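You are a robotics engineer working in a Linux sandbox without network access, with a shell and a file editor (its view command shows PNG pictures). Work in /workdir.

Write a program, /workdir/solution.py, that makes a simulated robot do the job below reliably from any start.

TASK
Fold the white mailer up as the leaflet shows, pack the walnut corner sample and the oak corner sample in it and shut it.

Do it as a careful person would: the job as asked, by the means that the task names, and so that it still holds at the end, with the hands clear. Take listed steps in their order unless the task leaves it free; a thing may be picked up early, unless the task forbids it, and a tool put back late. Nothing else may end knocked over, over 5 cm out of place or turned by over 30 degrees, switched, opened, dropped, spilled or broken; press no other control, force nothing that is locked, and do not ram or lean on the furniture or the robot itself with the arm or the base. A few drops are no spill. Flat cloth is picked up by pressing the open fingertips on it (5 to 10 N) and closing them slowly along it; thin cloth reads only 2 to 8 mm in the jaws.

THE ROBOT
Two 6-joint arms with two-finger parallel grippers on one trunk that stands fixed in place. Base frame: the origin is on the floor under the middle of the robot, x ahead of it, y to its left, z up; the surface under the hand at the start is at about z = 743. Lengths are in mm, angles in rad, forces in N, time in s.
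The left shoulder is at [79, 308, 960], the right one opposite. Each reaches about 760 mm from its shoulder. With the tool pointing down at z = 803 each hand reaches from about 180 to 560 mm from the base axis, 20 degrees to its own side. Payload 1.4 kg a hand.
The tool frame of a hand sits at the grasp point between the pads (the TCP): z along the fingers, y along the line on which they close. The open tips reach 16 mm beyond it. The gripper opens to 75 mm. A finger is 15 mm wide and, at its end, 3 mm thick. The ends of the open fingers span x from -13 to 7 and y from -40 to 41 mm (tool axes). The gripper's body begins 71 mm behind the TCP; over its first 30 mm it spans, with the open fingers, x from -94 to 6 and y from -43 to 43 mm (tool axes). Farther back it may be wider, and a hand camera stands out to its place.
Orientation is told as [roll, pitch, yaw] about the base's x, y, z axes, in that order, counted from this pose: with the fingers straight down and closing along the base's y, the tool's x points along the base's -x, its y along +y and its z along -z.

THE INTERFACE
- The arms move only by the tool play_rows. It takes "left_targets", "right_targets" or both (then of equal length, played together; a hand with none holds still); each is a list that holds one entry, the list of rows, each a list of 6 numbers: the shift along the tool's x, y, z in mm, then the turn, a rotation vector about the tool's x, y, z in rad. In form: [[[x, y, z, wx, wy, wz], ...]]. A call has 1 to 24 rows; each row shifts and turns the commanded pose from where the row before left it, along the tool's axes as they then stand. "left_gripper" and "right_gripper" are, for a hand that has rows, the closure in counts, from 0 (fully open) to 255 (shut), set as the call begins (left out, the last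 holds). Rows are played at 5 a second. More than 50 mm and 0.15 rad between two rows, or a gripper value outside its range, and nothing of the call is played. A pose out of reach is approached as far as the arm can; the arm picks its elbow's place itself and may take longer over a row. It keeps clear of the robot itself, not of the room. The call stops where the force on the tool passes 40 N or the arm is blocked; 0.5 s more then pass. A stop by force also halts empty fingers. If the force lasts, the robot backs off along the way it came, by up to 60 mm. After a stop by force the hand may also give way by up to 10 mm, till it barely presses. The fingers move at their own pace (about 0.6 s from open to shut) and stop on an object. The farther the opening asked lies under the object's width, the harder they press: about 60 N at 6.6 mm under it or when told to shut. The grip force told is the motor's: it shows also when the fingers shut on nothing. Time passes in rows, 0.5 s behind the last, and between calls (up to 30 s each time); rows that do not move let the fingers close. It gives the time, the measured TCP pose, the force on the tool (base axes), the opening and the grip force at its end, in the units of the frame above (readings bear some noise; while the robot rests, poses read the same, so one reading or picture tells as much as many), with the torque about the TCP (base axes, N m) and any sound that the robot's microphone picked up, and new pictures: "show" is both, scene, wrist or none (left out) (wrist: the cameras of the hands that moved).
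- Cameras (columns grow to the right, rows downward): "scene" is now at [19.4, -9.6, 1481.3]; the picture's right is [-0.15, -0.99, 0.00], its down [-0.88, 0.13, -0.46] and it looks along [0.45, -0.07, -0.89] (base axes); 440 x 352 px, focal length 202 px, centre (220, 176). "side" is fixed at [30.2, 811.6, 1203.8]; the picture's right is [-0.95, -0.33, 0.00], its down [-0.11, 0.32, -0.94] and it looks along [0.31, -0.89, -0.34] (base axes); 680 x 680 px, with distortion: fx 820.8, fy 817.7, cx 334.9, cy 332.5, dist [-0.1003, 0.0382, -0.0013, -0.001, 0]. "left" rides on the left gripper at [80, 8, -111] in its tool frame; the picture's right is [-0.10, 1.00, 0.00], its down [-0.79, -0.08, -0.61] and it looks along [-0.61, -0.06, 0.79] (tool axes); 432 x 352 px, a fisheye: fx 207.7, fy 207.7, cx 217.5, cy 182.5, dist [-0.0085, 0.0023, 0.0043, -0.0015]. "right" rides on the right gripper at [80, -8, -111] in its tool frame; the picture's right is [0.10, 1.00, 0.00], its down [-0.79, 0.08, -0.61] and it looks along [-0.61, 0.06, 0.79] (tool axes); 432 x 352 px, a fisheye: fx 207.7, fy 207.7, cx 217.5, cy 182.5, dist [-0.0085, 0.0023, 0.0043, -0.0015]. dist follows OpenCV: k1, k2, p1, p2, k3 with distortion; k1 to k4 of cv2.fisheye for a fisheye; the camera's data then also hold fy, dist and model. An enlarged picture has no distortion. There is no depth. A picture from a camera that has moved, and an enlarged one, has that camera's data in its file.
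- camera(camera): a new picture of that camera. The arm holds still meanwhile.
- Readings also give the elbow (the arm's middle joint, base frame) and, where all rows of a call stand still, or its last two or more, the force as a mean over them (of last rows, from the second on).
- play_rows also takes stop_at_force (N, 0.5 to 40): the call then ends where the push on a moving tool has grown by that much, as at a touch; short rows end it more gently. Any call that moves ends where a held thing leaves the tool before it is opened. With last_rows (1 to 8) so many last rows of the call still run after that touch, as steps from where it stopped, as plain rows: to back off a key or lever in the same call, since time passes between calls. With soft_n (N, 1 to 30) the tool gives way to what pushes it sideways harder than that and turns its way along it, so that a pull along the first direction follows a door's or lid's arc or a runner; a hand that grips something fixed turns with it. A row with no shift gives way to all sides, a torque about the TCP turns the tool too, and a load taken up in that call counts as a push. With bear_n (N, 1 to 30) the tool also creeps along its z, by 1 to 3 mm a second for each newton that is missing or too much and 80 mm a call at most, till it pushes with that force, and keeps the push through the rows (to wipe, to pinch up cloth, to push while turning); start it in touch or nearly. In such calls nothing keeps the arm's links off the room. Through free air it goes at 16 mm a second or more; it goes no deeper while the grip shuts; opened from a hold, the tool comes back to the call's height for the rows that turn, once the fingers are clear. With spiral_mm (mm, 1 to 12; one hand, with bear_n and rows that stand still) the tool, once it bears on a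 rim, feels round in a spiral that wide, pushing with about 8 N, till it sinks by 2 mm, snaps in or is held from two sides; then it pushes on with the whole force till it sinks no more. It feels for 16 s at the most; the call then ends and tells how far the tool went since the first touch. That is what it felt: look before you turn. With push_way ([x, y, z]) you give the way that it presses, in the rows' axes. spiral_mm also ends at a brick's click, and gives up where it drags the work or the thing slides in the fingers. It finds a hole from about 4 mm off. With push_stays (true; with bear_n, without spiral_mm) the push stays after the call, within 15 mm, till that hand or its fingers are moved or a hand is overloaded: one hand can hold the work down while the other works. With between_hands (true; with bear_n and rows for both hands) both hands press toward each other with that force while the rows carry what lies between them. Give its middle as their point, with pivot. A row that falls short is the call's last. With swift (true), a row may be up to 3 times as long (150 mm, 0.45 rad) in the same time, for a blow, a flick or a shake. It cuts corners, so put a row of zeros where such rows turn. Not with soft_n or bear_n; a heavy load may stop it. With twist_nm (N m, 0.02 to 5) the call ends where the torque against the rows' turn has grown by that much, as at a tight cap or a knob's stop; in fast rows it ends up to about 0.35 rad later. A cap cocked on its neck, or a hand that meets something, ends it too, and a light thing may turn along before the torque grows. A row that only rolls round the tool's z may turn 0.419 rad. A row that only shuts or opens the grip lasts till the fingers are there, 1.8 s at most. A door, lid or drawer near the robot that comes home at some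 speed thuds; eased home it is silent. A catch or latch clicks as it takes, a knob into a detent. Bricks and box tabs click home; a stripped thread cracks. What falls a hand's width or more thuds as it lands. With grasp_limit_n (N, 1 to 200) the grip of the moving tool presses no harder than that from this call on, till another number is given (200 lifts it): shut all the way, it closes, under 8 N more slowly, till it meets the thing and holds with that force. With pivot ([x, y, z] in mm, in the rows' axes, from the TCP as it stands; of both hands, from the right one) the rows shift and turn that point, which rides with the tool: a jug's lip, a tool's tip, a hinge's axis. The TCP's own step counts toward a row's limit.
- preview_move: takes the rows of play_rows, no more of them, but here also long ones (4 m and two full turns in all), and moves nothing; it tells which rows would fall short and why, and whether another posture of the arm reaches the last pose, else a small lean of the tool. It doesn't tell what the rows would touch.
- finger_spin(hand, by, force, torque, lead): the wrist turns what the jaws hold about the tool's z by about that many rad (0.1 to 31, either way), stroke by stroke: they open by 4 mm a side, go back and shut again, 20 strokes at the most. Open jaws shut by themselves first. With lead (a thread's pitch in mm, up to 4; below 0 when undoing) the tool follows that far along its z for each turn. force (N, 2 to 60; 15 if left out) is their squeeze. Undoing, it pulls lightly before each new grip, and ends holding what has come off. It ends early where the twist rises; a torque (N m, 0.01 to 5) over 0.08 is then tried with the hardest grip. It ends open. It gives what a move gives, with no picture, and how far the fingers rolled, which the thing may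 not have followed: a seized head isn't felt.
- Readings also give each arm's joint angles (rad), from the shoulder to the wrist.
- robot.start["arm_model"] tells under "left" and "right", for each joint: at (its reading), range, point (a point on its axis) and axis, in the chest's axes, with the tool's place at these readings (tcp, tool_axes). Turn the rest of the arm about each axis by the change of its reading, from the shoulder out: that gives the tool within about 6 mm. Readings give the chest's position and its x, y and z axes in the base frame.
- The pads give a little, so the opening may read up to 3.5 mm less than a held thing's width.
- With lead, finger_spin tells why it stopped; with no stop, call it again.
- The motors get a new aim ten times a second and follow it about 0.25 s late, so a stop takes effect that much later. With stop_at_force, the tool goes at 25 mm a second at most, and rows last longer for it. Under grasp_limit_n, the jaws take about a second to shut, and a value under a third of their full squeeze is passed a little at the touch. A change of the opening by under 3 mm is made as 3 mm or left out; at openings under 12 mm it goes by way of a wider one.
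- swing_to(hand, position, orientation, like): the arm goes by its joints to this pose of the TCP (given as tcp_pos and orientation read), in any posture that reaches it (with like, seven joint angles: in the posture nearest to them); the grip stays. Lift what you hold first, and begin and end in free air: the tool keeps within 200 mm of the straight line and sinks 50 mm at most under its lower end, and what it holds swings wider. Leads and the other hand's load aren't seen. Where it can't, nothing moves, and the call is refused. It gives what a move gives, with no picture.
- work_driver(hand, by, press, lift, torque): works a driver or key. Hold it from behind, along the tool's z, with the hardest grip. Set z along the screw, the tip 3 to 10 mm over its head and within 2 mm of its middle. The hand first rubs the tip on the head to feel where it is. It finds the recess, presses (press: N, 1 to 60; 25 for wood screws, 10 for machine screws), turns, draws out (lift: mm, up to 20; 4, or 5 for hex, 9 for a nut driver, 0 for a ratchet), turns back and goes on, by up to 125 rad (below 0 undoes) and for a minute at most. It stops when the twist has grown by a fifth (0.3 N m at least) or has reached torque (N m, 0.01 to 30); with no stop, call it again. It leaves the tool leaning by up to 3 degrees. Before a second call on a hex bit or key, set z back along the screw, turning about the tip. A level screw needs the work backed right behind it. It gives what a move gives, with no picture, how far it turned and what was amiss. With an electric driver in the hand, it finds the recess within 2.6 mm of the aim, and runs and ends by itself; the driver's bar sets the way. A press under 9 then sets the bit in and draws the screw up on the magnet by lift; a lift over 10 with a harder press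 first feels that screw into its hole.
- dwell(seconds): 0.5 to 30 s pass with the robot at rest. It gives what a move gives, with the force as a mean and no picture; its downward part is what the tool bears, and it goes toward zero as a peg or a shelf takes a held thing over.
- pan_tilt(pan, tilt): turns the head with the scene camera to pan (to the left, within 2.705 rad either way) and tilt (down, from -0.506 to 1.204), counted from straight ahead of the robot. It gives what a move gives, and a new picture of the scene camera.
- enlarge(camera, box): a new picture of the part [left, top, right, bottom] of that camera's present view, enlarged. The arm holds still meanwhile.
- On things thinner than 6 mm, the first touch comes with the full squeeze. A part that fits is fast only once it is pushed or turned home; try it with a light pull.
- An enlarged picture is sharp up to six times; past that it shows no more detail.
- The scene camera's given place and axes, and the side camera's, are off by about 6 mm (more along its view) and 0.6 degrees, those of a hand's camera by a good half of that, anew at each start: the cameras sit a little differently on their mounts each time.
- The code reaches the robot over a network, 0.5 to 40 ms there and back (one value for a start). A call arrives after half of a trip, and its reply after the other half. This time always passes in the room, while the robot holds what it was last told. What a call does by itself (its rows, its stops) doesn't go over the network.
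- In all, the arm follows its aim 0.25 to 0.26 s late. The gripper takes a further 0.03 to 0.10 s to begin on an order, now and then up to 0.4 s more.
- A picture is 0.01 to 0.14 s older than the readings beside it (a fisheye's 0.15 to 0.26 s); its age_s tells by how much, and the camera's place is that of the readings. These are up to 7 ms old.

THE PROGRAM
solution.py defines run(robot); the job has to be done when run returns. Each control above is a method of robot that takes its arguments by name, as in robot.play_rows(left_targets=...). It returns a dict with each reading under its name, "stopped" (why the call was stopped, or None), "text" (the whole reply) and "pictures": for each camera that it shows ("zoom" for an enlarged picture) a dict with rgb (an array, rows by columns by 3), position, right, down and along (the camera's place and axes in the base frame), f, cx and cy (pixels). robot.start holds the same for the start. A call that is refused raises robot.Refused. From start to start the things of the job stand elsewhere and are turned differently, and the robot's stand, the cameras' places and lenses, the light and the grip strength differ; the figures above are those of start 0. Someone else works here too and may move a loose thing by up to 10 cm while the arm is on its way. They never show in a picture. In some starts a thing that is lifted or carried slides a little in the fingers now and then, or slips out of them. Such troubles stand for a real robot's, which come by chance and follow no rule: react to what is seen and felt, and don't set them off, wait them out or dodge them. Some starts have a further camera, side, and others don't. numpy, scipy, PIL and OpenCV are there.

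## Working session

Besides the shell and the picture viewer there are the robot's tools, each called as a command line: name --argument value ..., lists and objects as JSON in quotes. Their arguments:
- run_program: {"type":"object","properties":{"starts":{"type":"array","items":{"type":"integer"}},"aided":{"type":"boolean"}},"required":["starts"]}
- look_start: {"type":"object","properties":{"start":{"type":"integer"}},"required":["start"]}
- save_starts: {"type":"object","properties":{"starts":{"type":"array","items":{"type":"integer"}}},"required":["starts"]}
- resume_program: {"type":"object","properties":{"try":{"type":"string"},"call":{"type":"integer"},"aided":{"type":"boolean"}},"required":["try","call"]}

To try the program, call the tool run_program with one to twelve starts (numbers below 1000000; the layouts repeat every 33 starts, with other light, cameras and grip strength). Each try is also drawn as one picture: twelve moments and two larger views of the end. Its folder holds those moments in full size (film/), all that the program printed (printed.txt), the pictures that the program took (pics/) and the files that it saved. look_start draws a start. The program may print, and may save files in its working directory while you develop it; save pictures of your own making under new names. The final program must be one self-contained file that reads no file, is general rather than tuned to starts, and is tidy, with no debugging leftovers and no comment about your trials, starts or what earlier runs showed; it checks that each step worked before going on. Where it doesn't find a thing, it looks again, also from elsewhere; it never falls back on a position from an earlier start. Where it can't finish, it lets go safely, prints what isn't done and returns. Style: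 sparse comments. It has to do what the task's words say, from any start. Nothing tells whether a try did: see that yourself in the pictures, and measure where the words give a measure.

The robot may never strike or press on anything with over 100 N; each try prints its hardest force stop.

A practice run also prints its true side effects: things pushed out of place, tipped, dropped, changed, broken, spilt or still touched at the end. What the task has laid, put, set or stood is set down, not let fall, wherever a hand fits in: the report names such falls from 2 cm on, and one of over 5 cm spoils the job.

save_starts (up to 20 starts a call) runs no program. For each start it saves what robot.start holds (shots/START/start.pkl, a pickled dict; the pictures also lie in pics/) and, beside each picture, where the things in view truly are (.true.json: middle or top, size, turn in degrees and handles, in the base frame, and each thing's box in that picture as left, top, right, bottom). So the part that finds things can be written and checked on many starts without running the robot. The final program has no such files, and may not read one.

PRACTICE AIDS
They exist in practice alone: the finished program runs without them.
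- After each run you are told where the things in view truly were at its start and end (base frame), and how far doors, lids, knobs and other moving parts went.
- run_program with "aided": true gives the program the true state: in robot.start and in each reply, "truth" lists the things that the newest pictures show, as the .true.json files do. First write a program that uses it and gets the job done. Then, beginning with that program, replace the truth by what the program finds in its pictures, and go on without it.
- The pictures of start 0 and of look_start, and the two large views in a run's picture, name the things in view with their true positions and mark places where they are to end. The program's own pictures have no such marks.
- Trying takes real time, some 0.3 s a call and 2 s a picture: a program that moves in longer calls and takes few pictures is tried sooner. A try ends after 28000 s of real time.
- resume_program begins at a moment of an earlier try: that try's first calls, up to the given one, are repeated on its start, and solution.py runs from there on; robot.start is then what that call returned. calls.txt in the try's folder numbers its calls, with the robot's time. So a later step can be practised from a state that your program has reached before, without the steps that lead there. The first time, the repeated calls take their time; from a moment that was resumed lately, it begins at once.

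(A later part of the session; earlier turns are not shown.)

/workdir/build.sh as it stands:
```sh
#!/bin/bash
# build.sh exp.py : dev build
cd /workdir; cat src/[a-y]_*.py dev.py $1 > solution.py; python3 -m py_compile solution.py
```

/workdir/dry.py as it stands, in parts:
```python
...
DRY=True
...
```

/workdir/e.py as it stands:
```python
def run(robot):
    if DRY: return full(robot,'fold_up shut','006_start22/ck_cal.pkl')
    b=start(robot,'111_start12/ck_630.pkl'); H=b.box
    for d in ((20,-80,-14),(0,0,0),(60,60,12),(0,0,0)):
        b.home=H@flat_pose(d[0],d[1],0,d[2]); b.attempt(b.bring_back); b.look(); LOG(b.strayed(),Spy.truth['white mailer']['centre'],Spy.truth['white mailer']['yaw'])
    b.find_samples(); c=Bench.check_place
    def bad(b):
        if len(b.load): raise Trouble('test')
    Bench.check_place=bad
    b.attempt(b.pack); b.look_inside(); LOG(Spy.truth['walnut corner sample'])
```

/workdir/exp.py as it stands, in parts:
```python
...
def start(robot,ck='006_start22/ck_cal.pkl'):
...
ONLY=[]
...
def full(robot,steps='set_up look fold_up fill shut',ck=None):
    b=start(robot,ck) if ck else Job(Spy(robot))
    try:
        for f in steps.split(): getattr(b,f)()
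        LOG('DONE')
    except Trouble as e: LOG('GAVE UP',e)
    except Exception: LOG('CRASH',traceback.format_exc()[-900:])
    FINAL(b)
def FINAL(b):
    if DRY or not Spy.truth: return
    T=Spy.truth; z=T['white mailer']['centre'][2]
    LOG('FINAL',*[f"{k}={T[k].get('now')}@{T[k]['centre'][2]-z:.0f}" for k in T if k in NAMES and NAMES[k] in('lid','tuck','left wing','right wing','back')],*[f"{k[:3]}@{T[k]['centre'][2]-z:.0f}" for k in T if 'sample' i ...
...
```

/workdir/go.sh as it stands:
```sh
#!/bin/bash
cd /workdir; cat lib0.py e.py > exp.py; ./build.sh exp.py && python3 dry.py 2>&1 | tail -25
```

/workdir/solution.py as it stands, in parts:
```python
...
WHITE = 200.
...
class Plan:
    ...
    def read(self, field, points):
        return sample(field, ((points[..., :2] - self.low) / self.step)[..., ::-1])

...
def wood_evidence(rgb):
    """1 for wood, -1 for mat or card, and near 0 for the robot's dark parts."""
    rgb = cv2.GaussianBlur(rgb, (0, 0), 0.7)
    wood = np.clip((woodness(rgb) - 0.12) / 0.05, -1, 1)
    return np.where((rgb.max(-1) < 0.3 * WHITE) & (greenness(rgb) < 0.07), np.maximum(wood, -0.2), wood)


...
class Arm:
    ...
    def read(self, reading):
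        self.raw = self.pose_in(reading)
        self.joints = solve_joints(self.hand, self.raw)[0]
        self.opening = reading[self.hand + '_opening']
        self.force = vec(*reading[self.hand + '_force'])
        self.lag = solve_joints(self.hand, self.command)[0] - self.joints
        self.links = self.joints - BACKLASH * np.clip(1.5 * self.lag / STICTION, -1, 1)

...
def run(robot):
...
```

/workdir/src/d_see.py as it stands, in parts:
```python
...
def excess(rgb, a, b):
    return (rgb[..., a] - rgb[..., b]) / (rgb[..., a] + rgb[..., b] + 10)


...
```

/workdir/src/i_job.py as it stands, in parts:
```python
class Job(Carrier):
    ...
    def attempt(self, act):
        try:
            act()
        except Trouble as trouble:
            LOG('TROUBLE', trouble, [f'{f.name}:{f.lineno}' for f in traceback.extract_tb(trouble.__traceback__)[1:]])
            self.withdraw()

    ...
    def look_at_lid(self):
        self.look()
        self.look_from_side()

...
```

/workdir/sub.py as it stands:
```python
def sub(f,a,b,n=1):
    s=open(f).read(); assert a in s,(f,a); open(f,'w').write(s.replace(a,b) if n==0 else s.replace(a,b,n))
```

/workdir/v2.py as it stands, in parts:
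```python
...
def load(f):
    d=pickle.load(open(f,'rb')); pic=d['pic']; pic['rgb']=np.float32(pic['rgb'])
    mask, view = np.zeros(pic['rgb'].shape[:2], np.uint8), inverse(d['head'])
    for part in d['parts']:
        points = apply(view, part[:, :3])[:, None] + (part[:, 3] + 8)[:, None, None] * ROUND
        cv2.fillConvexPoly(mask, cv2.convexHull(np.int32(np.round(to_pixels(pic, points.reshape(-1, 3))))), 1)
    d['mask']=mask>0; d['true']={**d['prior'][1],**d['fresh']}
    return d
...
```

```bash
cd /workdir; cut -c1-190 runs/115_start12/log.txt | head -50; cut -c1-170 runs/111_start14/log.txt
```

```text
[630] BACK [-38.8  72.8] 14.0
[643] look (-7,19,2) q87
[643] False [398.0, -118.0, 757.0] -105.0
[643] BACK [ 17.8 -60.2] -11.61
[655] look (-2,-5,-1) q86
[655] False [381.0, -62.0, 757.0] -94.0
[655] BACK [-74.2 -50.6] -13.03
[667] look (-12,-6,-2) q87
[667] False [435.0, -9.0, 757.0] -82.0
[667] BACK [49.8 52.1] 10.48
[679] look (5,3,1) q85
[679] False [389.0, -55.0, 757.0] -92.0
[681] sample [382.  -65.  755.6] -2.25 0.76 0.98
[682] sample [620.3 252.  752.6] 151.5 0.57 0.96
[682] pack 1 180 left 25
[687] sample [623.7 252.1 752.6] 151.5 0.64 0.95
[690] picked 27.3 [  9.  -26.1   3.2] 3.46
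[694] TROUBLE test ['pack:1813', 'travel:942', 'bad:2385']
[707] look (0,0,0) q87
[709] sample [382.  -65.  755.6] -2.25 0.76 0.98
[710] sample [620.6 252.6 752.6] 153.0 0.58 0.95
[710] {'name': 'walnut corner sample', 'centre': [631.0, 246.0, 765.0], 'size': [80.0, 80.0, 20.0], 'yaw': 153.0, 'tilt': 0, 'foot_top_z': [755.0, 775.0], 'n': 710}
[10] blank [ 508.3 -103.1  750.8] -133.58 0.91 272
[30] cal left [0.8 0.8 1.2 1.1 0.8 0.8 0.8 1.2 0.6 2.3] [ -1.5   1.2   1.1   3.  -12.2  -8.4  -5.8   6.4   6.2  -3.6  39.4 -34.2  -0.7   2.5  -7.1   1.3   0.7   0.6   2.5
[51] cal right [0.4 1.6 0.8 1.  1.5 0.5 0.9 1.  1.1 0.8] [ -2.4  -2.7  -0.1  -2.8 -16.6   1.6   1.1  16.1  -4.9 -20.3 -12.4  22.1   1.6   2.2  -4.7  -1.6   2.9   1.7  -0.
[54] sample [ 355.1 -463.6  749.3] 102.25 0.69 0.97
[55] sample [740.4 100.4 749.3] -170.0 0.7 0.95
[55] goal [387.5   0. ] 2.62 0.01 1435.34
[55] STAGE put the samples aside
[55] shift left [740.4 100.4] [410.  -30.9] 15.84
[62] sample [752.4  98.3 749.3] -170.0 0.57 0.99
[65] picked 27.3 [ 25.5 -24.1   6.5] 12.17
[82] sample [ 355.  -463.1  749.3] 102.25 0.69 0.96
[83] sample [397.  -29.5 752.3] -177.75 0.56 0.79
[83] STAGE put the samples aside
[83] shift right [397.  -29.5] [ 240. -440.] 37.08
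[88] sample [397.8 -30.8 752.3] -179.25 0.58 0.57
[93] sample [ 355.1 -463.6  749.3] 102.25 0.69 0.97
[94] sample [397.  -29.5 752.3] -177.75 0.56 0.78
[94] STAGE put the samples aside
[94] shift right [397.  -29.5] [ 240. -440.] 37.08
[98] sample [398.3 -30.8 752.3] -179.25 0.57 0.55
[103] sample [ 354.6 -463.8  749.3] 102.25 0.69 0.97
[104] sample [397.  -29.5 752.3] -177.75 0.56 0.78
[104] STAGE put the samples aside
[104] shift right [397.  -29.5] [ 240. -440.] 37.08
[108] sample [397.3 -29.8 752.3] -178.5 0.58 0.59
[113] sample [ 354.6 -463.8  749.3] 102.25 0.69 0.97
[114] sample [397.  -29.5 752.3] -177.75 0.56 0.78
[114] STAGE put the samples aside
[114] shift right [397.  -29.5] [ 240. -440.] 37.08
[119] sample [396.3 -28.3 752.3] -178.5 0.54 0.54
[124] sample [ 355.1 -463.6  749.3] 102.25 0.69 0.97
[125] sample [397.  -29.5 752.3] -177.75 0.56 0.78
[125] STAGE put the samples aside
[125] shift right [397.  -29.5] [ 240. -440.] 37.08
[129] sample [397.3 -29.8 752.3] -178.5 0.56 0.56
[134] sample [ 355.1 -463.2  749.3] 102.25 0.69 0.96
[135] sample [397.  -29.  752.3] -178.5 0.57 0.78
[135] STAGE put the samples aside
[135] shift right [397. -29.] [ 240. -440.] 37.16
[139] sample [397.4 -28.4 752.3] -178.5 0.59 0.59
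[144] sample [ 355.1 -463.6  749.3] 102.25 0.69 0.97
[145] sample [397.  -29.5 752.3] -177.75 0.56 0.78
[145] STAGE put the samples aside
[145] shift right [397.  -29.5] [ 240. -440.] 37.08
[150] sample [397.8 -29.3 752.3] -178.5 0.58 0.56
[155] sample [ 355.1 -463.6  749.3] 102.25 0.69 0.97
[156] sample [397.  -29.5 752.3] -177.75 0.56 0.79
[156] GAVE UP could not put the samples aside
```

```bash
cd /workdir && cat src/d_see.py; ls runs/111_start14/pics | grep right | tail -8; ls runs/111_start14 | head -30
```

```text
WHITE = 200.
SAMPLE_BLOCKS = np.array([list(itertools.product((-40, x), (-40, y), (0, z)))
                          for x, y, z in ((40, -25, 20), (-25, 40, 20), (40, -15, 12), (-15, 40, 12))], float)
SAMPLE_OUTLINE = np.array([(x, y, 0.) for x, y in ((-40, -40), (40, -40), (40, -15), (-15, -15), (-15, 40), (-40, 40))])


def white_of(rgb):
    rgb = cv2.GaussianBlur(rgb, (0, 0), 1.5)
    low = rgb.min(-1)
    return np.median(rgb[low >= np.percentile(low, 94)], 0)


def excess(rgb, a, b):
    return (rgb[..., a] - rgb[..., b]) / (rgb[..., a] + rgb[..., b] + 10)


def greenness(rgb):
    return np.minimum(excess(rgb, 1, 0), 3 * excess(rgb, 1, 2))


def woodness(rgb):
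    return np.minimum(excess(rgb, 0, 2), 0.1 + 2 * excess(rgb, 0, 1))


def in_picture(pic, uv, margin=3):
    h, w = pic['rgb'].shape[:2]
    ok = (uv[..., 0] > margin) & (uv[..., 0] < w - 1 - margin) & (uv[..., 1] > margin) & (uv[..., 1] < h - 1 - margin)
    if pic.get('model') == 'fisheye':
        ok &= np.hypot(uv[..., 0] - w / 2, uv[..., 1] - h / 2) < 0.5 * w - margin
    return ok


class Plan:
    """A grid on the level; rows follow x and columns y."""

    def __init__(self, middle=(550, 0), half=(550, 950), step=5.):
        self.low, self.step = vec(*middle[:2]) - half, step
        self.shape = tuple(int(2 * h / step) for h in half)
        self.places = self.low + step * np.stack(np.indices(self.shape), -1)

    def laid(self, image, pic, camera, z):
        """An image that belongs to a picture, laid onto the level plane at z."""
        uv = to_pixels(pic, apply(inverse(camera), np.dstack([self.places, np.full(self.shape, z)])))
        return sample(image.astype(np.float32), uv) * in_picture(pic, uv, 0)

    def filled(self, outlines):
        mask = np.zeros(self.shape, np.uint8)
        for outline in outlines:
            cv2.fillPoly(mask, [np.round(16 * (outline[:, :2] - self.low) / self.step)[:, ::-1].astype(np.int32)], 1, shift=4)
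        return mask

    def distance(self, mask):
        """From the mask's border; below 0 within it."""
        out, within = (cv2.distanceTransform(np.uint8(m), cv2.DIST_L2, 5) for m in (mask == 0, mask != 0))
        return np.clip(out - within, -400, 400) * self.step

    def read(self, field, points):
        return sample(field, ((points[..., :2] - self.low) / self.step)[..., ::-1])

    def match(self, evidence, outlines, border, turn_step, z, count=1):
        """The poses at which the outlines cover evidence above 0 and are bordered by evidence below 0."""
        middle = np.concatenate(outlines).mean(0)
        radius = np.linalg.norm(np.concatenate(outlines) - middle, axis=1).max()
        patch = Plan((0, 0), [self.step * (int((radius + border) / self.step) + 0.5)] * 2, self.step)
        turns, scores = [turn(EZ * rad(a)) for a in range(0, 360, turn_step)], []
        for R in turns:
            depth = patch.distance(patch.filled([(outline - middle) @ R.T for outline in outlines]))
            ring = (depth > 0) & (depth <= border)
            template = (depth < 0) / np.sum(depth < 0) - ring / ring.sum()
            scores.append(cv2.matchTemplate(np.float32(evidence), np.float32(template / 2), cv2.TM_CCORR))
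        best, which, found = np.max(scores, 0), np.argmax(scores, 0), []
        for _ in range(count):
            i, k = np.unravel_index(best.argmax(), best.shape)
            R = turns[which[i, k]]
            found.append((frame(R, vec(*(self.places[i, k] - patch.low), z) - R @ middle), best[i, k]))
            cv2.circle(best, (int(k), int(i)), int(0.7 * radius / self.step), -1, -1)
        return found


def match_blank(pic, camera, z):
    plan, green = Plan(), greenness(pic['rgb']) > 0.09
    evidence = plan.laid(1. * (~green & (pic['rgb'].min(-1) > 0.6 * WHITE)) - green, pic, camera, z)
    return plan.match(evidence, [panel[3] for panel in PANELS.values()], 20, 3, z)[0]


def wood_evidence(rgb):
    """1 for wood, -1 for mat or card, and near 0 for the robot's dark parts."""
    rgb = cv2.GaussianBlur(rgb, (0, 0), 0.7)
    wood = np.clip((woodness(rgb) - 0.12) / 0.05, -1, 1)
    return np.where((rgb.max(-1) < 0.3 * WHITE) & (greenness(rgb) < 0.07), np.maximum(wood, -0.2), wood)


def climb(score, x, steps, rounds=4):
    x, best = np.array(x, float), score(x)
    for scale in 0.5 ** np.arange(rounds):
        for _ in range(12):
            before = best
            for step in np.r_[steps, -steps] * scale:
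                value = score(x + step)
                if value > best:
                    x, best = x + step, value
            if best == before:
                break
    return x


def fit_sample(pic, camera, pose):
    """Refines a sample's pose by its outline; also gives the share of it that looks like wood."""
    evidence, view = wood_evidence(pic['rgb']), inverse(camera) @ pose

    def covered(x):
        mask = np.zeros(evidence.shape, np.uint8)
        for uv in to_pixels(pic, apply(view @ flat_pose(x[0], x[1], 0, x[2]), SAMPLE_BLOCKS)):
            cv2.fillConvexPoly(mask, cv2.convexHull(np.round(16 * uv).astype(np.int32)), 1, shift=4)
        return evidence[mask > 0]
    x = climb(lambda x: covered(x).sum(), np.zeros(3), np.diag([4., 4., 6.]))
    return pose @ flat_pose(x[0], x[1], 0, x[2]), np.sum(covered(x) > 0) / (len(covered(x)) + 20)


def peak(scores, offsets):
    """Sub-step place and height of each row's maximum."""
    rows = np.arange(len(scores))
    k = np.clip(scores.argmax(1), 1, scores.shape[1] - 2)
    a, b, c = scores[rows, k - 1], scores[rows, k], scores[rows, k + 1]
    fine = np.clip((c - a) / np.maximum(2 * (2 * b - a - c), 1e-6), -1, 1)
    return offsets[k] + fine * (offsets[1] - offsets[0]), b


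def image_normals(pic, view, points, normals, tangents):
    uv = to_pixels(pic, apply(view, points))
    along = to_pixels(pic, apply(view, points + tangents)) - uv
    n = np.c_[-along[:, 1], along[:, 0]] / (np.linalg.norm(along, axis=1, keepdims=True) + 1e-9)
    return uv, n * np.sign(np.sum(n * (to_pixels(pic, apply(view, points + normals)) - uv), 1))[:, None]


def rim_matches(pic, view, reach):
    """Where the flat blank's rim shows as a step from white to green; view takes it into the camera's axes."""
    red = cv2.GaussianBlur(pic['rgb'][..., 0], (0, 0), 0.6)
    green = cv2.GaussianBlur(greenness(pic['rgb']), (0, 0), 0.8)
    uv, n = image_normals(pic, view, RIM, RIM_NORMAL, np.cross(EZ, RIM_NORMAL))
    offsets = np.arange(-reach, reach + 0.1, 0.5)
    n1 = n[:, None]
    q = uv[:, None] + offsets[None, :, None] * n1
    bright = sample(red, q - n1)
    step = (bright - sample(red, q + n1)) * in_picture(pic, q)
    step *= (sample(green, q + 4 * n1) > 0.09) & (sample(green, q - 4 * n1) < 0.07)
    at, height = peak(step, offsets)
    ok = (height > max(12, 0.4 * np.percentile(height, 85))) & (apply(view, RIM)[:, 2] > 20)
    return RIM[ok], (uv + at[:, None] * n)[ok], n[ok]


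def nudge(T, x):
    return T @ frame(turn(x[3:] / 1000), x[:3])


def fit_rim(pics, view, reaches):
    """Refines the blank's pose in the axes of one camera; also gives the number of rim points that fit."""
    good = 0
    for reach in reaches:
        found = [(pic, *rim_matches(pic, view, reach)) for pic in pics]

        def misses(x):
            V = inverse(nudge(inverse(view), x))
            return np.concatenate([np.sum((to_pixels(pic, apply(V, P)) - uv) * n, 1) for pic, P, uv, n in found])
        if sum(len(f[1]) for f in found) < 30:
            return view, 0
        x = least_squares(lambda x: np.r_[misses(x), x[:3] / 40, x[3:] / 200], np.zeros(6),
                          loss='cauchy', f_scale=reach / 5, max_nfev=20).x
        good = int((np.abs(misses(x)) < 0.8).sum())
        view = inverse(nudge(inverse(view), x))
    return view, good


146_right.json
146_right.png
156_right.json
156_right.png
167_right.json
167_right.png
179_right.json
179_right.png
calls.txt
ck_104.pkl
ck_114.pkl
ck_125.pkl
ck_135.pkl
ck_145.pkl
ck_55.pkl
ck_83.pkl
ck_94.pkl
film
film.png
lags.pkl
log.txt
pics
printed.txt
solution.py
```

```bash
cd /workdir && cat off.py | head -40; cat > t5.py <<'EOF'
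import pickle,json,sys
exec(open('solution.py').read().split('def run(')[0])
from PIL import Image
n,d=pickle.load(open('runs/111_start14/ck_145.pkl','rb'))
rgb=np.array(Image.open('runs/111_start14/pics/179_right.png').convert('RGB')); w=d['whites']['right']; print(d['whites'])
bal=np.float32(rgb*(WHITE/w)); ev=wood_evidence(bal)
out=np.hstack([np.clip(bal,0,255),np.dstack([127+127*ev]*3)]).astype('u1')
Image.fromarray(out).resize((1728,704)).save('m.png')
EOF
python3 t5.py
```

```text
# offline bench: python3 -i / exec(open('off.py').read())
import glob,os
_src=''.join(open(f).read() for f in sorted(glob.glob('/workdir/src/[a-y]_*.py')))+open('/workdir/dev.py').read().replace("open('log.txt','w')","__import__('sys').stdout")+open('/workdir/lib0.py').read()
exec(compile(_src,'src','exec'))
class _R: start={}; Refused=Exception
b=start(_R()); b.box=flat_pose(400,0,b.box[2,3],0)
for a in b.arms.values(): a.opening=0
{'scene': array([232., 233., 180.]), 'left': array([229., 223., 200.]), 'right': array([225., 200., 179.])}
```

View /workdir/m.png

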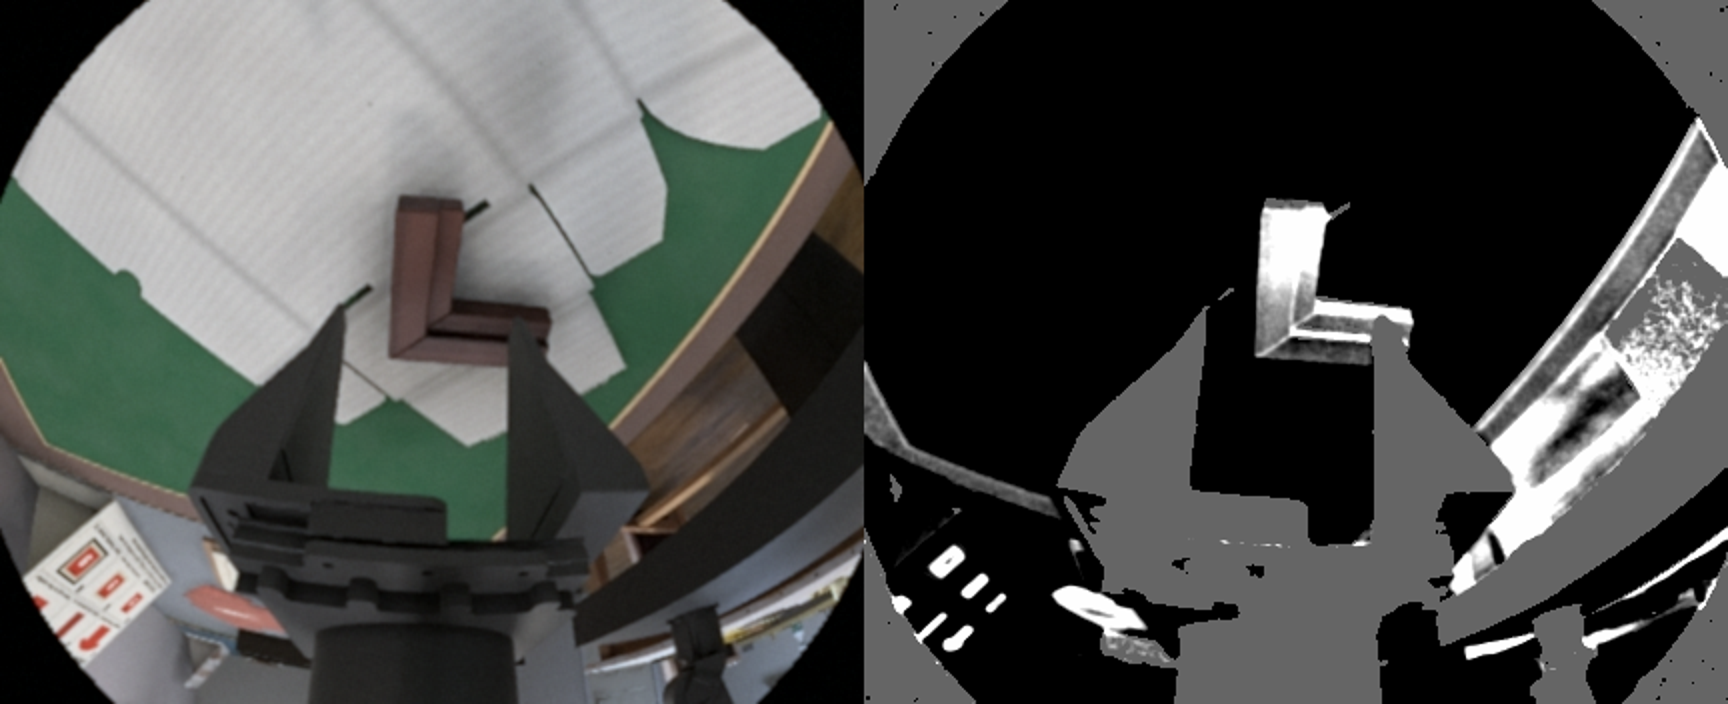

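```bash
cd /workdir && python3 - <<'EOF'
from sub import sub
sub('src/d_see.py',"""    return np.minimum(excess(rgb, 0, 2), 0.1 + 2 * excess(rgb, 0, 1))""","""    red = excess(rgb, 0, 1)
    return np.minimum(excess(rgb, 0, 2) + np.maximum(0, red - 0.04), 0.1 + 2 * red)""")
EOF
./go.sh | tail -1; cat > t5.py <<'EOF'
import pickle,json,sys,glob
exec(open('solution.py').read().split('def run(')[0])
from PIL import Image
T=[]
for s in (9,11,12,13,14,15):
    r=f'runs/111_start{s}'; n,d=pickle.load(open(sorted(glob.glob(r+'/ck_*.pkl'))[0],'rb'))
    fs=sorted(glob.glob(r+'/pics/*_left.png')+glob.glob(r+'/pics/*_right.png')); sc=sorted(glob.glob(r+'/pics/*_scene.png'))
    for f in (fs[-1] if s in(14,12) else fs[20 if len(fs)>20 else -1],sc[-1]):
        rgb=np.array(Image.open(f).convert('RGB'))[:,:432]; w=d['whites'][f.split('_')[-1][:-4]]
        bal=np.float32(rgb*(WHITE/w)); ev=wood_evidence(bal); o=np.clip(bal,0,255); a=np.clip(ev,0,1)[...,None]
        T.append((o*(1-a)+a*(255,0,255)).astype('u1'))
Image.fromarray(np.vstack([np.hstack(T[i:i+4]) for i in (0,4,8)])).save('m.png')
EOF
python3 t5.py
```

```text
dry ok
```

View /workdir/m.png

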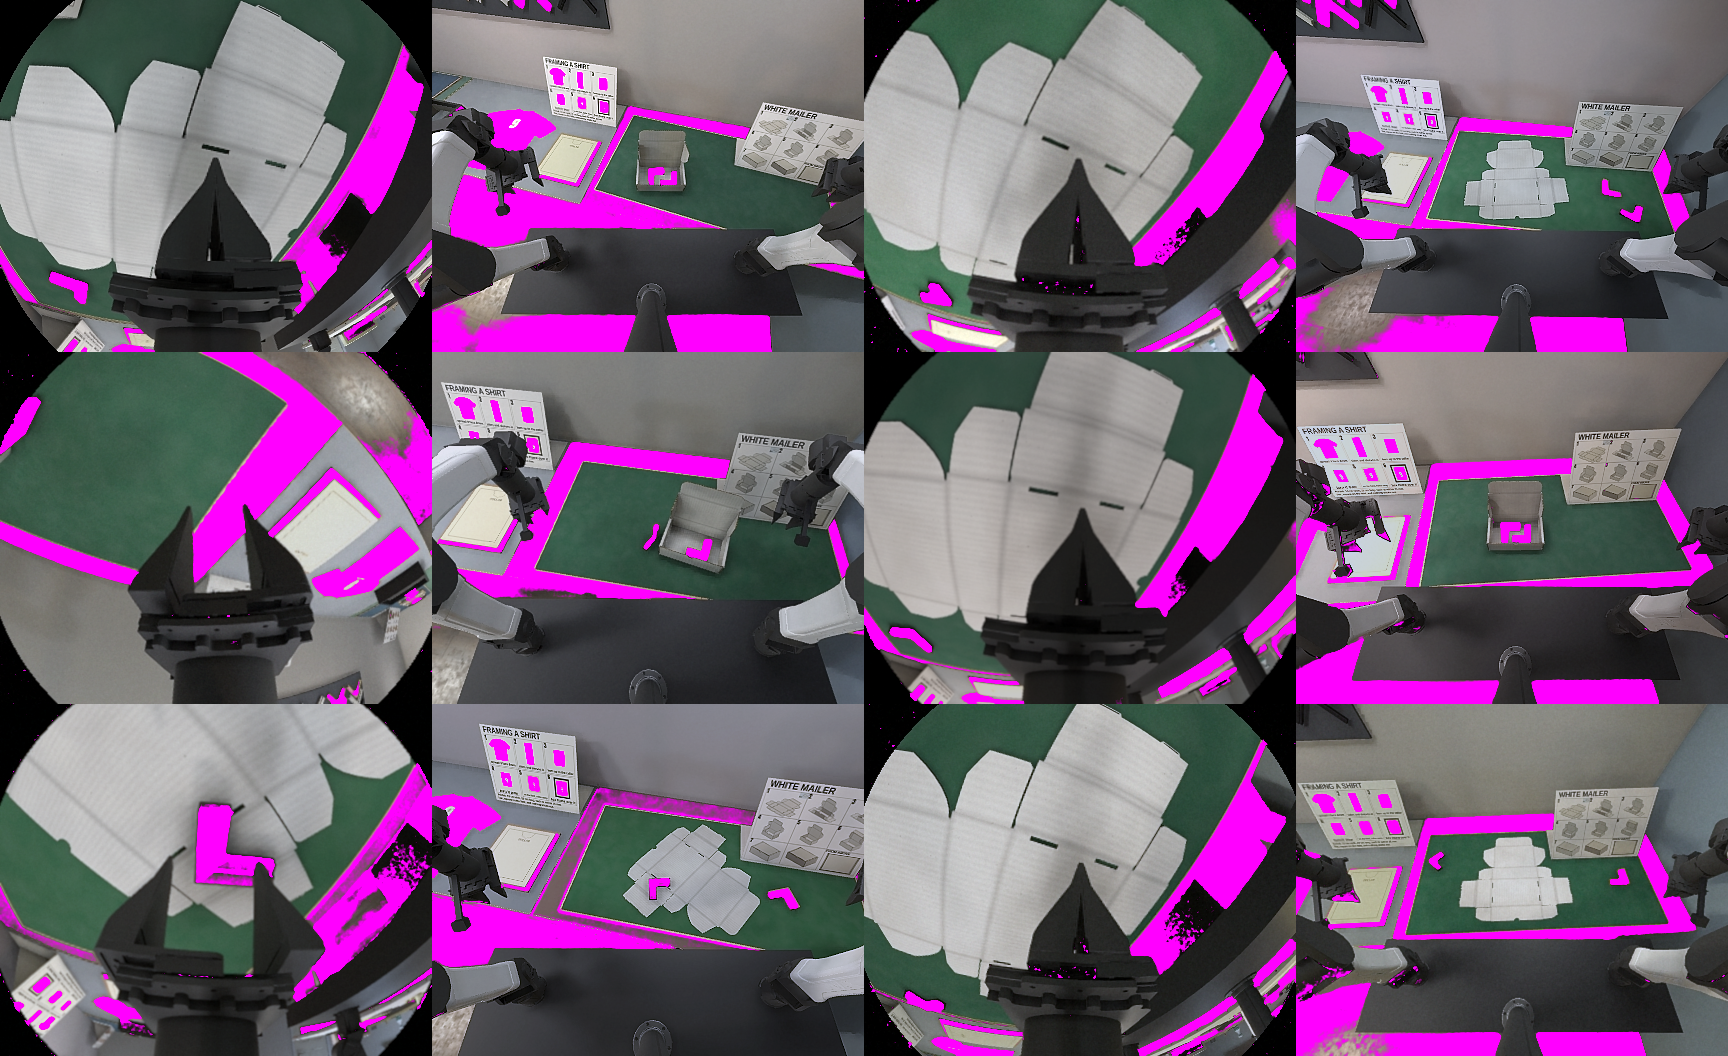

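```bash
cd /workdir && tail -12 runs/111_start9/log.txt | cut -c1-200; ls runs/111_start9/ck_6*; cat > e.py <<'EOF'
VERBOSE=True; ONLY=['lid','tuck','Lwing','Rwing','back']
def run(robot):
    if DRY: return full(robot,'fold_up shut','006_start22/ck_cal.pkl')
    b=start(robot,'111_start9/ck_625.pkl'); b.attempt(b.close_lid); b.look_at_lid(); FINAL(b)
EOF
./go.sh | tail -1
```

```text
[624] sample [433.5 -80.  743.4] -2.25 0.85 0.89
[625] sample [438.  -23.  743.4] -177.0 0.67 0.99
[625] STAGE shut the lid
[655] STOPPED stopped in row 3 (right hand): the held thing left the tool; the comma [-0.6, 0.4, -0.8] [0.9, 0.5, -0.4]
[664] look (-5,4,-5) q86 lid=12
[667] look (-1,-1,0) q92 tuck=93
[667] STAGE shut the lid
[667] RELAXED left [-6.  3.  0.] ['fold_tuck', 'pinch', 'reach', 'travel']
[670] TEXT left hand out of reach, approached as far as the arm can: row 3 (row 3: joint 5 at its end (1 is at the shoulder); short by 16.0 mm and 0.07 rad)
[670] TROUBLE a move was cut short ['close_lid:2061', 'fold_tuck:1562', 'pinch:1387', 'move:870', '_spy_send:2254', 'send:835']
[671] TEXT left hand out of reach, approached as far as the arm can: row 1 (row 1: joint 4 at its end (1 is at the shoulder); short by 13.0 mm and 0.035 rad)
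[671] GAVE UP a move was cut short
runs/111_start9/ck_622.pkl
runs/111_start9/ck_625.pkl
runs/111_start9/ck_664.pkl
runs/111_start9/ck_667.pkl
dry ok
```

resume_program --try "111_start9" --call 625 --aided true

```text
start 9: the program ran to its end; ended at 1186 s after 60 calls; force stops 2, the hardest at 40 N; side effects: none; picture: runs/116_start9/film.png
truly, at the start (base frame, mm): white mailer middle [387.0, -180.0, 744.0], turned -107.0 degrees; walnut corner sample middle [680.0, -23.0, 753.0], turned -30.0 degrees; white mailer inside top [391.0, -181.0, 746.0], turned -107.0 degrees; oak corner sample middle [428.0, -482.0, 753.0], turned 68.0 degrees; white mailer right outer wall middle [346.0, -313.0, 744.0], turned to 0.0 degrees (shut 90.0, open 0.0); white mailer right wall top middle [336.0, -347.0, 744.0], turned to -0.0 degrees (shut 90.0, open 0.0); white mailer right inner wall middle [326.0, -379.0, 744.0], turned to -0.0 degrees (shut 90.0, open 0.0); white mailer right front ear middle [255.0, -280.0, 744.0], turned to -0.0 degrees (shut 90.0, open 0.0); white mailer right back ear middle [440.0, -337.0, 744.0], turned to 0.0 degrees (shut 90.0, open 0.0); packing work board middle [468.0, -309.0, 738.0], turned -107.0 degrees; white mailer front wall middle [294.0, -151.0, 744.0], turned to 0.0 degrees (shut 90.0, open 0.0); white mailer back wall middle [481.0, -209.0, 744.0], turned to 0.0 degrees (shut 90.0, open 0.0); white mailer right lid wing middle [539.0, -353.0, 744.0], turned to 0.0 degrees (shut 90.0, open 0.0); white mailer lid middle [573.0, -237.0, 744.0], turned to -0.0 degrees (shut 90.0, open 0.0); shirt mount middle [557.0, 440.0, 742.0], turned -104.0 degrees; white mailer left outer wall middle [429.0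, -46.0, 744.0], turned to 0.0 degrees (shut 90.0, open 0.0)
truly, at the end (base frame, mm): white mailer middle [425.0, -34.0, 744.0], turned -96.0 degrees; walnut corner sample middle [447.0, -77.0, 756.0], turned -9.0 degrees; white mailer inside top [429.0, -35.0, 746.0], turned -96.0 degrees; oak corner sample middle [452.0, -19.0, 756.0], turned 174.0 degrees; white mailer left lid wing middle [465.0, 59.0, 868.0], turned to 90.9 degrees (shut 90.0, open 0.0); white mailer left wall top middle [436.0, 70.0, 807.0], turned to 92.8 degrees (shut 90.0, open 0.0); white mailer left outer wall middle [436.0, 73.0, 776.0], turned to 89.6 degrees (shut 90.0, open 0.0); white mailer left inner wall middle [435.0, 66.0, 776.0], turned to 86.6 degrees (shut 90.0, open 0.0); white mailer left front ear middle [399.0, 74.0, 775.0], turned to 89.6 degrees (shut 90.0, open 0.0); white mailer left back ear middle [472.0, 66.0, 775.0], turned to 89.6 degrees (shut 90.0, open 0.0); white mailer tuck flap middle [438.0, -36.0, 926.0], turned to 95.1 degrees (shut 90.0, open 0.0); white mailer lid middle [478.0, -40.0, 871.0], turned to 11.7 degrees (shut 90.0, open 0.0); shirt mount middle [557.0, 440.0, 742.0], turned -104.0 degrees; white mailer front wall middle [359.0, -28.0, 776.0], turned to 89.7 degrees (shut 90.0, open 0.0); white mailer back wall middle [491.0, -41.0, 776.0], turned to 90.0 degrees (shut 90.0, open 0.0); mailer leaflet middle [539.0, -650.0, 876.0], turned -107.0 degrees
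truly, parts that move: white mailer right outer wall turns from 90 (shut) to 0 (open) degrees: 0 at the start, -0.1 to 90.5 on the way, 89.6 at the end; white mailer right wall top turns from 90 (shut) to 0 (open) degrees: -0 at the start, -0 to 99.2 on the way, 93.8 at the end; white mailer right inner wall turns from 90 (shut) to 0 (open) degrees: -0 at the start, -0 to 113.3 on the way, 85.6 at the end; white mailer right front ear turns from 90 (shut) to 0 (open) degrees: -0 at the start, -6.4 to 160.3 on the way, 89.6 at the end; white mailer right back ear turns from 90 (shut) to 0 (open) degrees: 0 at the start, -9.1 to 163.1 on the way, 89.6 at the end; white mailer front wall turns from 90 (shut) to 0 (open) degrees: 0 at the start, 0 to 137.9 on the way, 89.7 at the end; white mailer back wall turns from 90 (shut) to 0 (open) degrees: 0 at the start, 0 to 91.2 on the way, 90 at the end; white mailer right lid wing turns from 90 (shut) to 0 (open) degrees: 0 at the start, 0 to 172 on the way, 72.1 at the end
```

```bash
cd /workdir; cut -c1-190 runs/116_start9/log.txt | head -50
```

```text
[637] twist [ 16.3  77.6 177.1] to [ 20.9  73.  181. ] op 2.3 (425,-33,-5) t0 back=90 Lwing=92 lid=9 Rwing=72 tuck=101
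[644] on [ 26.  -21.3 177.3] to [ 35.7 -20.  179. ] op 51.2 (425,-33,-5) t0 back=90 Lwing=92 lid=9 Rwing=72 tuck=104
[646] open [ 13.3  77.7 182.7] to [ 18.6  73.  187.6] op 19.5 (425,-33,-5) t0 back=90 Lwing=91 lid=9 Rwing=72 tuck=104
[648] taken [ 23.5 -21.4 173.9] to [ 35.7 -20.  179. ] op 51.2 (425,-33,-5) t0 back=90 Lwing=91 lid=9 Rwing=72 tuck=105
[651] 8 lag -6 [ 26.5 -21.7 166. ] to [ 37.8 -20.  168.6] op 33.3 (425,-33,-5) t0 back=90 Lwing=91 lid=10 Rwing=72 tuck=126
[653] 21 lag -2 [ 13.2 -20.8 155.3] to [ 15.4 -20.  157.8] op 33.3 (425,-33,-5) t0 back=91 Lwing=91 lid=16 Rwing=72 tuck=131
[655] 34 lag 5 [  1.1 -20.  150.6] to [ -3.7 -20.  142.4] op 33.5 (425,-33,-5) t0 back=91 Lwing=91 lid=23 Rwing=72 tuck=130
[657] 47 lag 17 [  0.8 -20.9 147. ] to [-18.6 -20.  123.4] op 35.4 (425,-33,-5) t0 back=91 Lwing=91 lid=24 Rwing=72 tuck=136
[659] 60 lag 32 [  8.5 -20.8 145.1] to [-28.6 -20.  101.7] op 36.4 (425,-33,-5) t0 back=91 Lwing=91 lid=24 Rwing=72 tuck=149
[661] 70 lag 45 [ 11.6 -20.4 147.5] to [-33.9 -20.   84.5] op 37.2 (425,-33,-5) t1 back=91 Lwing=91 lid=25 Rwing=71 tuck=162
[663] 70 lag 44 [ 10.1 -20.8 147.9] to [-33.9 -20.   84.5] op 36.9 (425,-33,-5) t2 back=91 Lwing=91 lid=25 Rwing=71 tuck=162
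[665] 70 lag 43 [  9.  -22.5 145.5] to [-33.9 -20.   84.5] op 36.9 (425,-33,-5) t2 back=91 Lwing=91 lid=25 Rwing=70 tuck=162
[667] 70 lag 43 [  9.7 -23.4 144.2] to [-33.9 -20.   84.5] op 37.2 (425,-33,-5) t1 back=91 Lwing=91 lid=25 Rwing=70 tuck=162
[669] 40 lag 8 [  0.4 -18.3 142.6] to [-11.2 -20.  134. ] op 36.1 (425,-33,-5) t0 back=91 Lwing=91 lid=24 Rwing=70 tuck=135
[670] STOPPED stopped in row 2 (right hand): the held thing left the tool; the comma [0.5, 0.7, -0.4] [-0.1, -0.1, 0.3]
[672] 15 lag -5 [ 19.8 -21.1 153.3] to [ 25.4 -20.  163.4] op 33.5 (425,-34,-6) t0 back=91 Lwing=91 lid=13 Rwing=72 tuck=137
[674] -10 lag 0 [ 71.9 -28.3 154.6] to [ 72.1 -20.  173.5] op 33.3 (428,-35,-6) t16 back=90 Lwing=91 lid=10 Rwing=72 tuck=141
[676] -25 lag 8 [108.5 -28.3 148.1] to [100.5 -20.  168.4] op 33.3 (435,-36,-6) t31 back=90 Lwing=91 lid=10 Rwing=72 tuck=141
[682] look (-5,5,-6) q85 lid=12
[685] look (-2,-1,0) q92 tuck=94
[685] FINAL left lid wing=90.9@124 tuck flap=95.1@182 lid=11.7@127 back wall=90.0@32 right lid wing=72.1@124 wal@12 oak@12
```

```bash
cd /workdir && grep -A22 "STAGE fold the right wing" runs/111_start9/log.txt | cut -c1-200; for s in 12 13; do grep -A4 "STAGE fold the right wing" runs/111_start$s/log.txt | cut -c1-200; done; cat src/d_shape.py; cat fits.py
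```

```text
[504] STAGE fold the right wing
[522] TEXT the left forearm leant on something, up to 7 N
[523] TEXT the left forearm leant on something, up to 11 N
[524] TEXT the left forearm leant on something, up to 8 N
[525] TEXT the left forearm leant on something, up to 4 N
[534] look (-0,0,-0) q88 lid=-3
[534] STAGE fold the left wing
[551] TEXT the right forearm leant on something, up to 6 N
[552] TEXT the right forearm leant on something, up to 11 N
[553] TEXT the right forearm leant on something, up to 7 N
[563] look (-0,0,0) q87
[566] look (0,0,0) q86
[568] sample [ 269.  -517.   740.4] 0.75 0.72 0.97
[569] sample [ 428.9 -483.7  740.4] 67.75 0.57 0.98
[569] STAGE pack the samples
[569] pack 0 0 right 25
[574] sample [ 266.6 -515.6  740.4] 1.5 0.79 0.96
[577] picked 27.0 [  3.4 -24.3   0.7] 3.2
[594] look (8,14,5) q86 Rwing=73
[596] sample [433.5 -80.  743.4] -2.25 0.85 0.89
[597] sample [ 428.9 -483.7  740.4] 67.75 0.57 0.98
[597] STAGE pack the samples
[597] pack 1 180 right 25
[492] STAGE fold the right wing
[509] TEXT the left forearm leant on something, up to 4 N
[510] STOPPED stopped in row 3 (right hand): the held thing left the tool; the comma [-0.2, 0.9, 3.4] [-1.1, 0.7, -0.4]
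[510] TEXT the left forearm leant on something, up to 5 N
[512] TEXT the left forearm leant on something, up to 8 N
[539] STAGE fold the right wing
[556] STOPPED stopped in row 3 (right hand): the held thing left the tool; the comma [0.1, 0.0, 4.1] [-0.2, 1.0, -0.8]
[556] TEXT the left forearm leant on something, up to 7 N
[558] TEXT the left forearm leant on something, up to 9 N
[559] TEXT the left forearm leant on something, up to 8 N
def card_evidence(rgb, unknown):
    """How much each pixel looks like the card's white face, and how much like one of its brown cut edges."""
    rgb = cv2.GaussianBlur(rgb, (0, 0), 0.8)
    brown = (rgb[..., 0] - rgb[..., 2]) / (rgb[..., 0] + rgb[..., 2] + 100)
    line = np.clip(cv2.morphologyEx(brown, cv2.MORPH_TOPHAT, np.ones((9, 9))) / 0.06 - 0.3, 0, 1.5)
    tint = np.maximum(greenness(rgb) / 0.085, cv2.morphologyEx(woodness(rgb), cv2.MORPH_OPEN, np.ones((5, 5))) / 0.15)
    face = np.minimum(np.clip(3 - 3 * tint, -1, 1), np.clip(rgb.max(-1) / (0.1 * WHITE) - 3, 0.3, 1) * ~unknown)
    return face, (line - 0.2) * ~unknown


def cut_edges(outline):
    ends = np.stack([outline, np.roll(outline, -1, 0)], 1)
    normals = np.array([np.cross(EZ, unit(b - a)) for a, b in ends])
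    cut = ~np.any([inside(panel[3], ends.mean(1) + 0.5 * normals) for panel in PANELS.values()], 0)
    return ends[cut], normals[cut]


CUT_EDGES = {name: cut_edges(panel[3]) for name, panel in PANELS.items()}
EDGE_INDEX = np.array([list(PANELS).index(name) for name in EDGE_PANEL])


def drawn(pic, frames):
    """The mailer as a camera would see it: 1 for its faces, 2 for its cut edges."""
    image = np.zeros(pic['rgb'].shape[:2], np.uint8)
    for name in sorted(PANELS, key=lambda name: (name != 'base', -np.linalg.norm(apply(frames[name], PANELS[name][3].mean(0))))):
        T, outline, (ends, normals) = frames[name], PANELS[name][3], CUT_EDGES[name]
        eye = -T[:3, 3] @ T[:3, :3]
        facing = normals @ unit(eye - outline[0]) > 0.55
        uv = np.int32(16 * to_pixels(pic, apply(T, np.r_[outline + np.sign(eye[2]) * HALF * EZ, ends[facing].reshape(-1, 3)])))
        cv2.fillPoly(image, [uv[:len(outline)]], 1, shift=4)
        cv2.polylines(image, uv[len(outline):].reshape(-1, 2, 2), False, 2, shift=4)
    return image


class Fit:
    """Fits the partly folded mailer to a picture; x holds the changes of its place, heading and loose creases."""

    def __init__(self, pic, camera, unknown, pose, angles, fixed):
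        self.pic, self.view, self.pose, self.angles = pic, inverse(camera), pose, angles
        self.face, self.line = card_evidence(pic['rgb'], unknown)
        self.wide_line = self.line + 2 * cv2.GaussianBlur(self.line, (0, 0), 2)
        self.names = [name for name in angles if name not in fixed and 'top' not in name]
        self.stiffness = vec(0.2, 0.2, 0.4, *(2 if angles[name] == 0 else 0.2 for name in self.names))
        ranges = [vec(-1.5 if PANELS[name][0] == 'base' else -25, 91 if name == 'lid' else 140) - angles[name] for name in self.names]
        self.limits = np.array([(-500, 500)] * 3 + ranges).T

    def state(self, x):
        bent = {name: self.angles[name] + by for name, by in zip(self.names, x[3:])}
        return self.pose @ flat_pose(x[0], x[1], 0, x[2]), {**self.angles, **bent}

    def frames(self, x):
        pose, angles = self.state(x)
        return panel_frames(self.view @ pose, angles)

    def score(self, x):
        image = drawn(self.pic, self.frames(x))
        return self.face[image > 0].sum() + 2 * self.wide_line[image > 1].sum() - 12 * np.log1p((x * self.stiffness) ** 2).sum()

    def edges(self, x, offset=0.):
        frames = self.frames(x)
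        T = np.array([frames[name] for name in PANELS])[EDGE_INDEX]
        return to_pixels(self.pic, np.einsum('nij,nj->ni', T[:, :3, :3], EDGE_POINT + offset) + T[:, :3, 3])

    def matches(self, x, reach):
        """For each edge point its normal in the picture, how far along that the edge is seen, and whether it is."""
        image, uv = drawn(self.pic, self.frames(x)), self.edges(x)
        n = (self.edges(x, np.cross(EZ, EDGE_NORMAL)) - uv)[:, ::-1] * (-1, 1)
        n /= np.linalg.norm(n, axis=1, keepdims=True) + 1e-9
        ahead, behind = (sample(np.float32(image), uv + d * n) > 0.1 for d in (4, -4))
        n[ahead] *= -1
        offsets, n1 = np.arange(-reach, reach + 0.1, 0.5), n[:, None]
        q, near = uv[:, None] + offsets[:, None] * n1, 1 - 0.3 * np.abs(offsets) / reach
        at_step, step = peak((sample(self.face, q - n1) - sample(self.face, q + n1)) * (sample(self.face, q + 3 * n1) < -0.5) * near, offsets)
        at_line, line = peak(sample(self.line, q) * near, offsets)
        is_line = (sample(cv2.dilate(np.float32(image > 1), np.ones((3, 3))), uv) > 0.9) & (line > 0.25)
        thickness = np.abs(np.sum((self.edges(x, HALF * EZ) - uv) * n, 1)) + 0.7
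        return n, np.where(is_line, at_line, at_step - thickness), (is_line | (ahead != behind) & (step > 0.7)) & in_picture(self.pic, uv)

    def refine(self, x, reaches=(14, 10, 6, 4, 3)):
        for reach in reaches:
            (n, misses, seen), uv = self.matches(x, reach), self.edges(x)
            slopes = np.array([np.sum((self.edges(x + way) - uv) * n, 1) for way in np.eye(len(x))]).T
            A, wanted, step = np.r_[slopes[seen], np.diag(self.stiffness)], np.r_[misses[seen], -x * self.stiffness], 0 * x
            for scale in np.linspace(reach, reach / 4, 6):
                weights = 1 / np.hypot(1, (A @ step - wanted) / np.r_[np.full(seen.sum(), scale), np.full(len(x), 6)])
                step = lsq_linear(A * weights[:, None], wanted * weights, self.limits - x, 'bvls').x
            x = x + np.clip(step, -12, 12)
        return x

    def variants(self, x, name):
        """One crease at quite other angles; the lid takes the tuck flap through its range with it."""
        choices = {name: (self.angles[name], *range(0, 91 if name == 'lid' else 121, 6))}
        if name == 'lid' and 'back' not in self.names:
            choices['tuck'] = range(0, 121, 20)
        places = [3 + self.names.index(name) for name in choices]
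        for angles in itertools.product(*choices.values()):
            other = x.copy()
            other[places] = vec(*angles) - [self.angles[name] for name in choices]
            if np.abs(other - x).max() > 7:
                yield other

    def search(self, x):
        x = self.refine(x)
        for name in 2 * self.names:
            x = max(x, self.refine(max(self.variants(x, name), key=self.score), (10, 5, 3)), key=self.score)
        return self.refine(x, (4, 3))

    def agreement(self, x):
        card = np.uint8(drawn(self.pic, self.frames(x)) > 0)
        border = (self.face * (2. * card - 1))[cv2.morphologyEx(card, cv2.MORPH_GRADIENT, np.ones((17, 17))) > 0]
        return border.sum() / (np.abs(border).sum() + 100)

    def shift(self):
        return climb(self.score, 0 * self.stiffness, np.eye(len(self.stiffness))[:3] * [[16], [16], [6]], 3)

    def solve(self):
        x = self.search(0 * self.stiffness)
        if self.agreement(x) < 0.8 or np.abs(x[:3]).max() > 10:
            x = max(x, self.search(self.shift()), key=self.score)
        return *self.state(x), self.agreement(x)


# fits.py RUN:CALL ... -> m.png with overlay of the found state
exec(open('off.py').read())
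ims=[]
for a in sys.argv[1:]:
    r,n=a.split(':'); r=r.replace('_','_start'); f=min(glob.glob(f'runs/{r}/fit_*.pkl'),key=lambda f:abs(int(f[-8:-4])-int(n))); d=pickle.load(open(f,'rb')); pic=d['pic']
    im=np.uint8(np.clip(255*(pic['rgb']/200)**.7,0,255)); im[d['unknown']]=im[d['unknown']]*.85+(0,0,35)
    L=drawn(pic,panel_frames(inverse(d['camera'])@d['found'][0],d['found'][1]))
    im[(L>0)&(cv2.erode(np.uint8(L>0),np.ones((3,3)))==0)]=(255,0,255); im[L==2]=(255,0,0); cv2.putText(im,a,(3,14),0,.5,(255,255,0)); ims.append(cv2.resize(im,(440,352),interpolation=cv2.INTER_AREA))
k=min(4,len(ims)); ims+=[0*ims[0]]*(-len(ims)%k)
cv2.imwrite('m.png',np.vstack([np.hstack(ims[i:i+k]) for i in range(0,len(ims),k)])[...,::-1])
```

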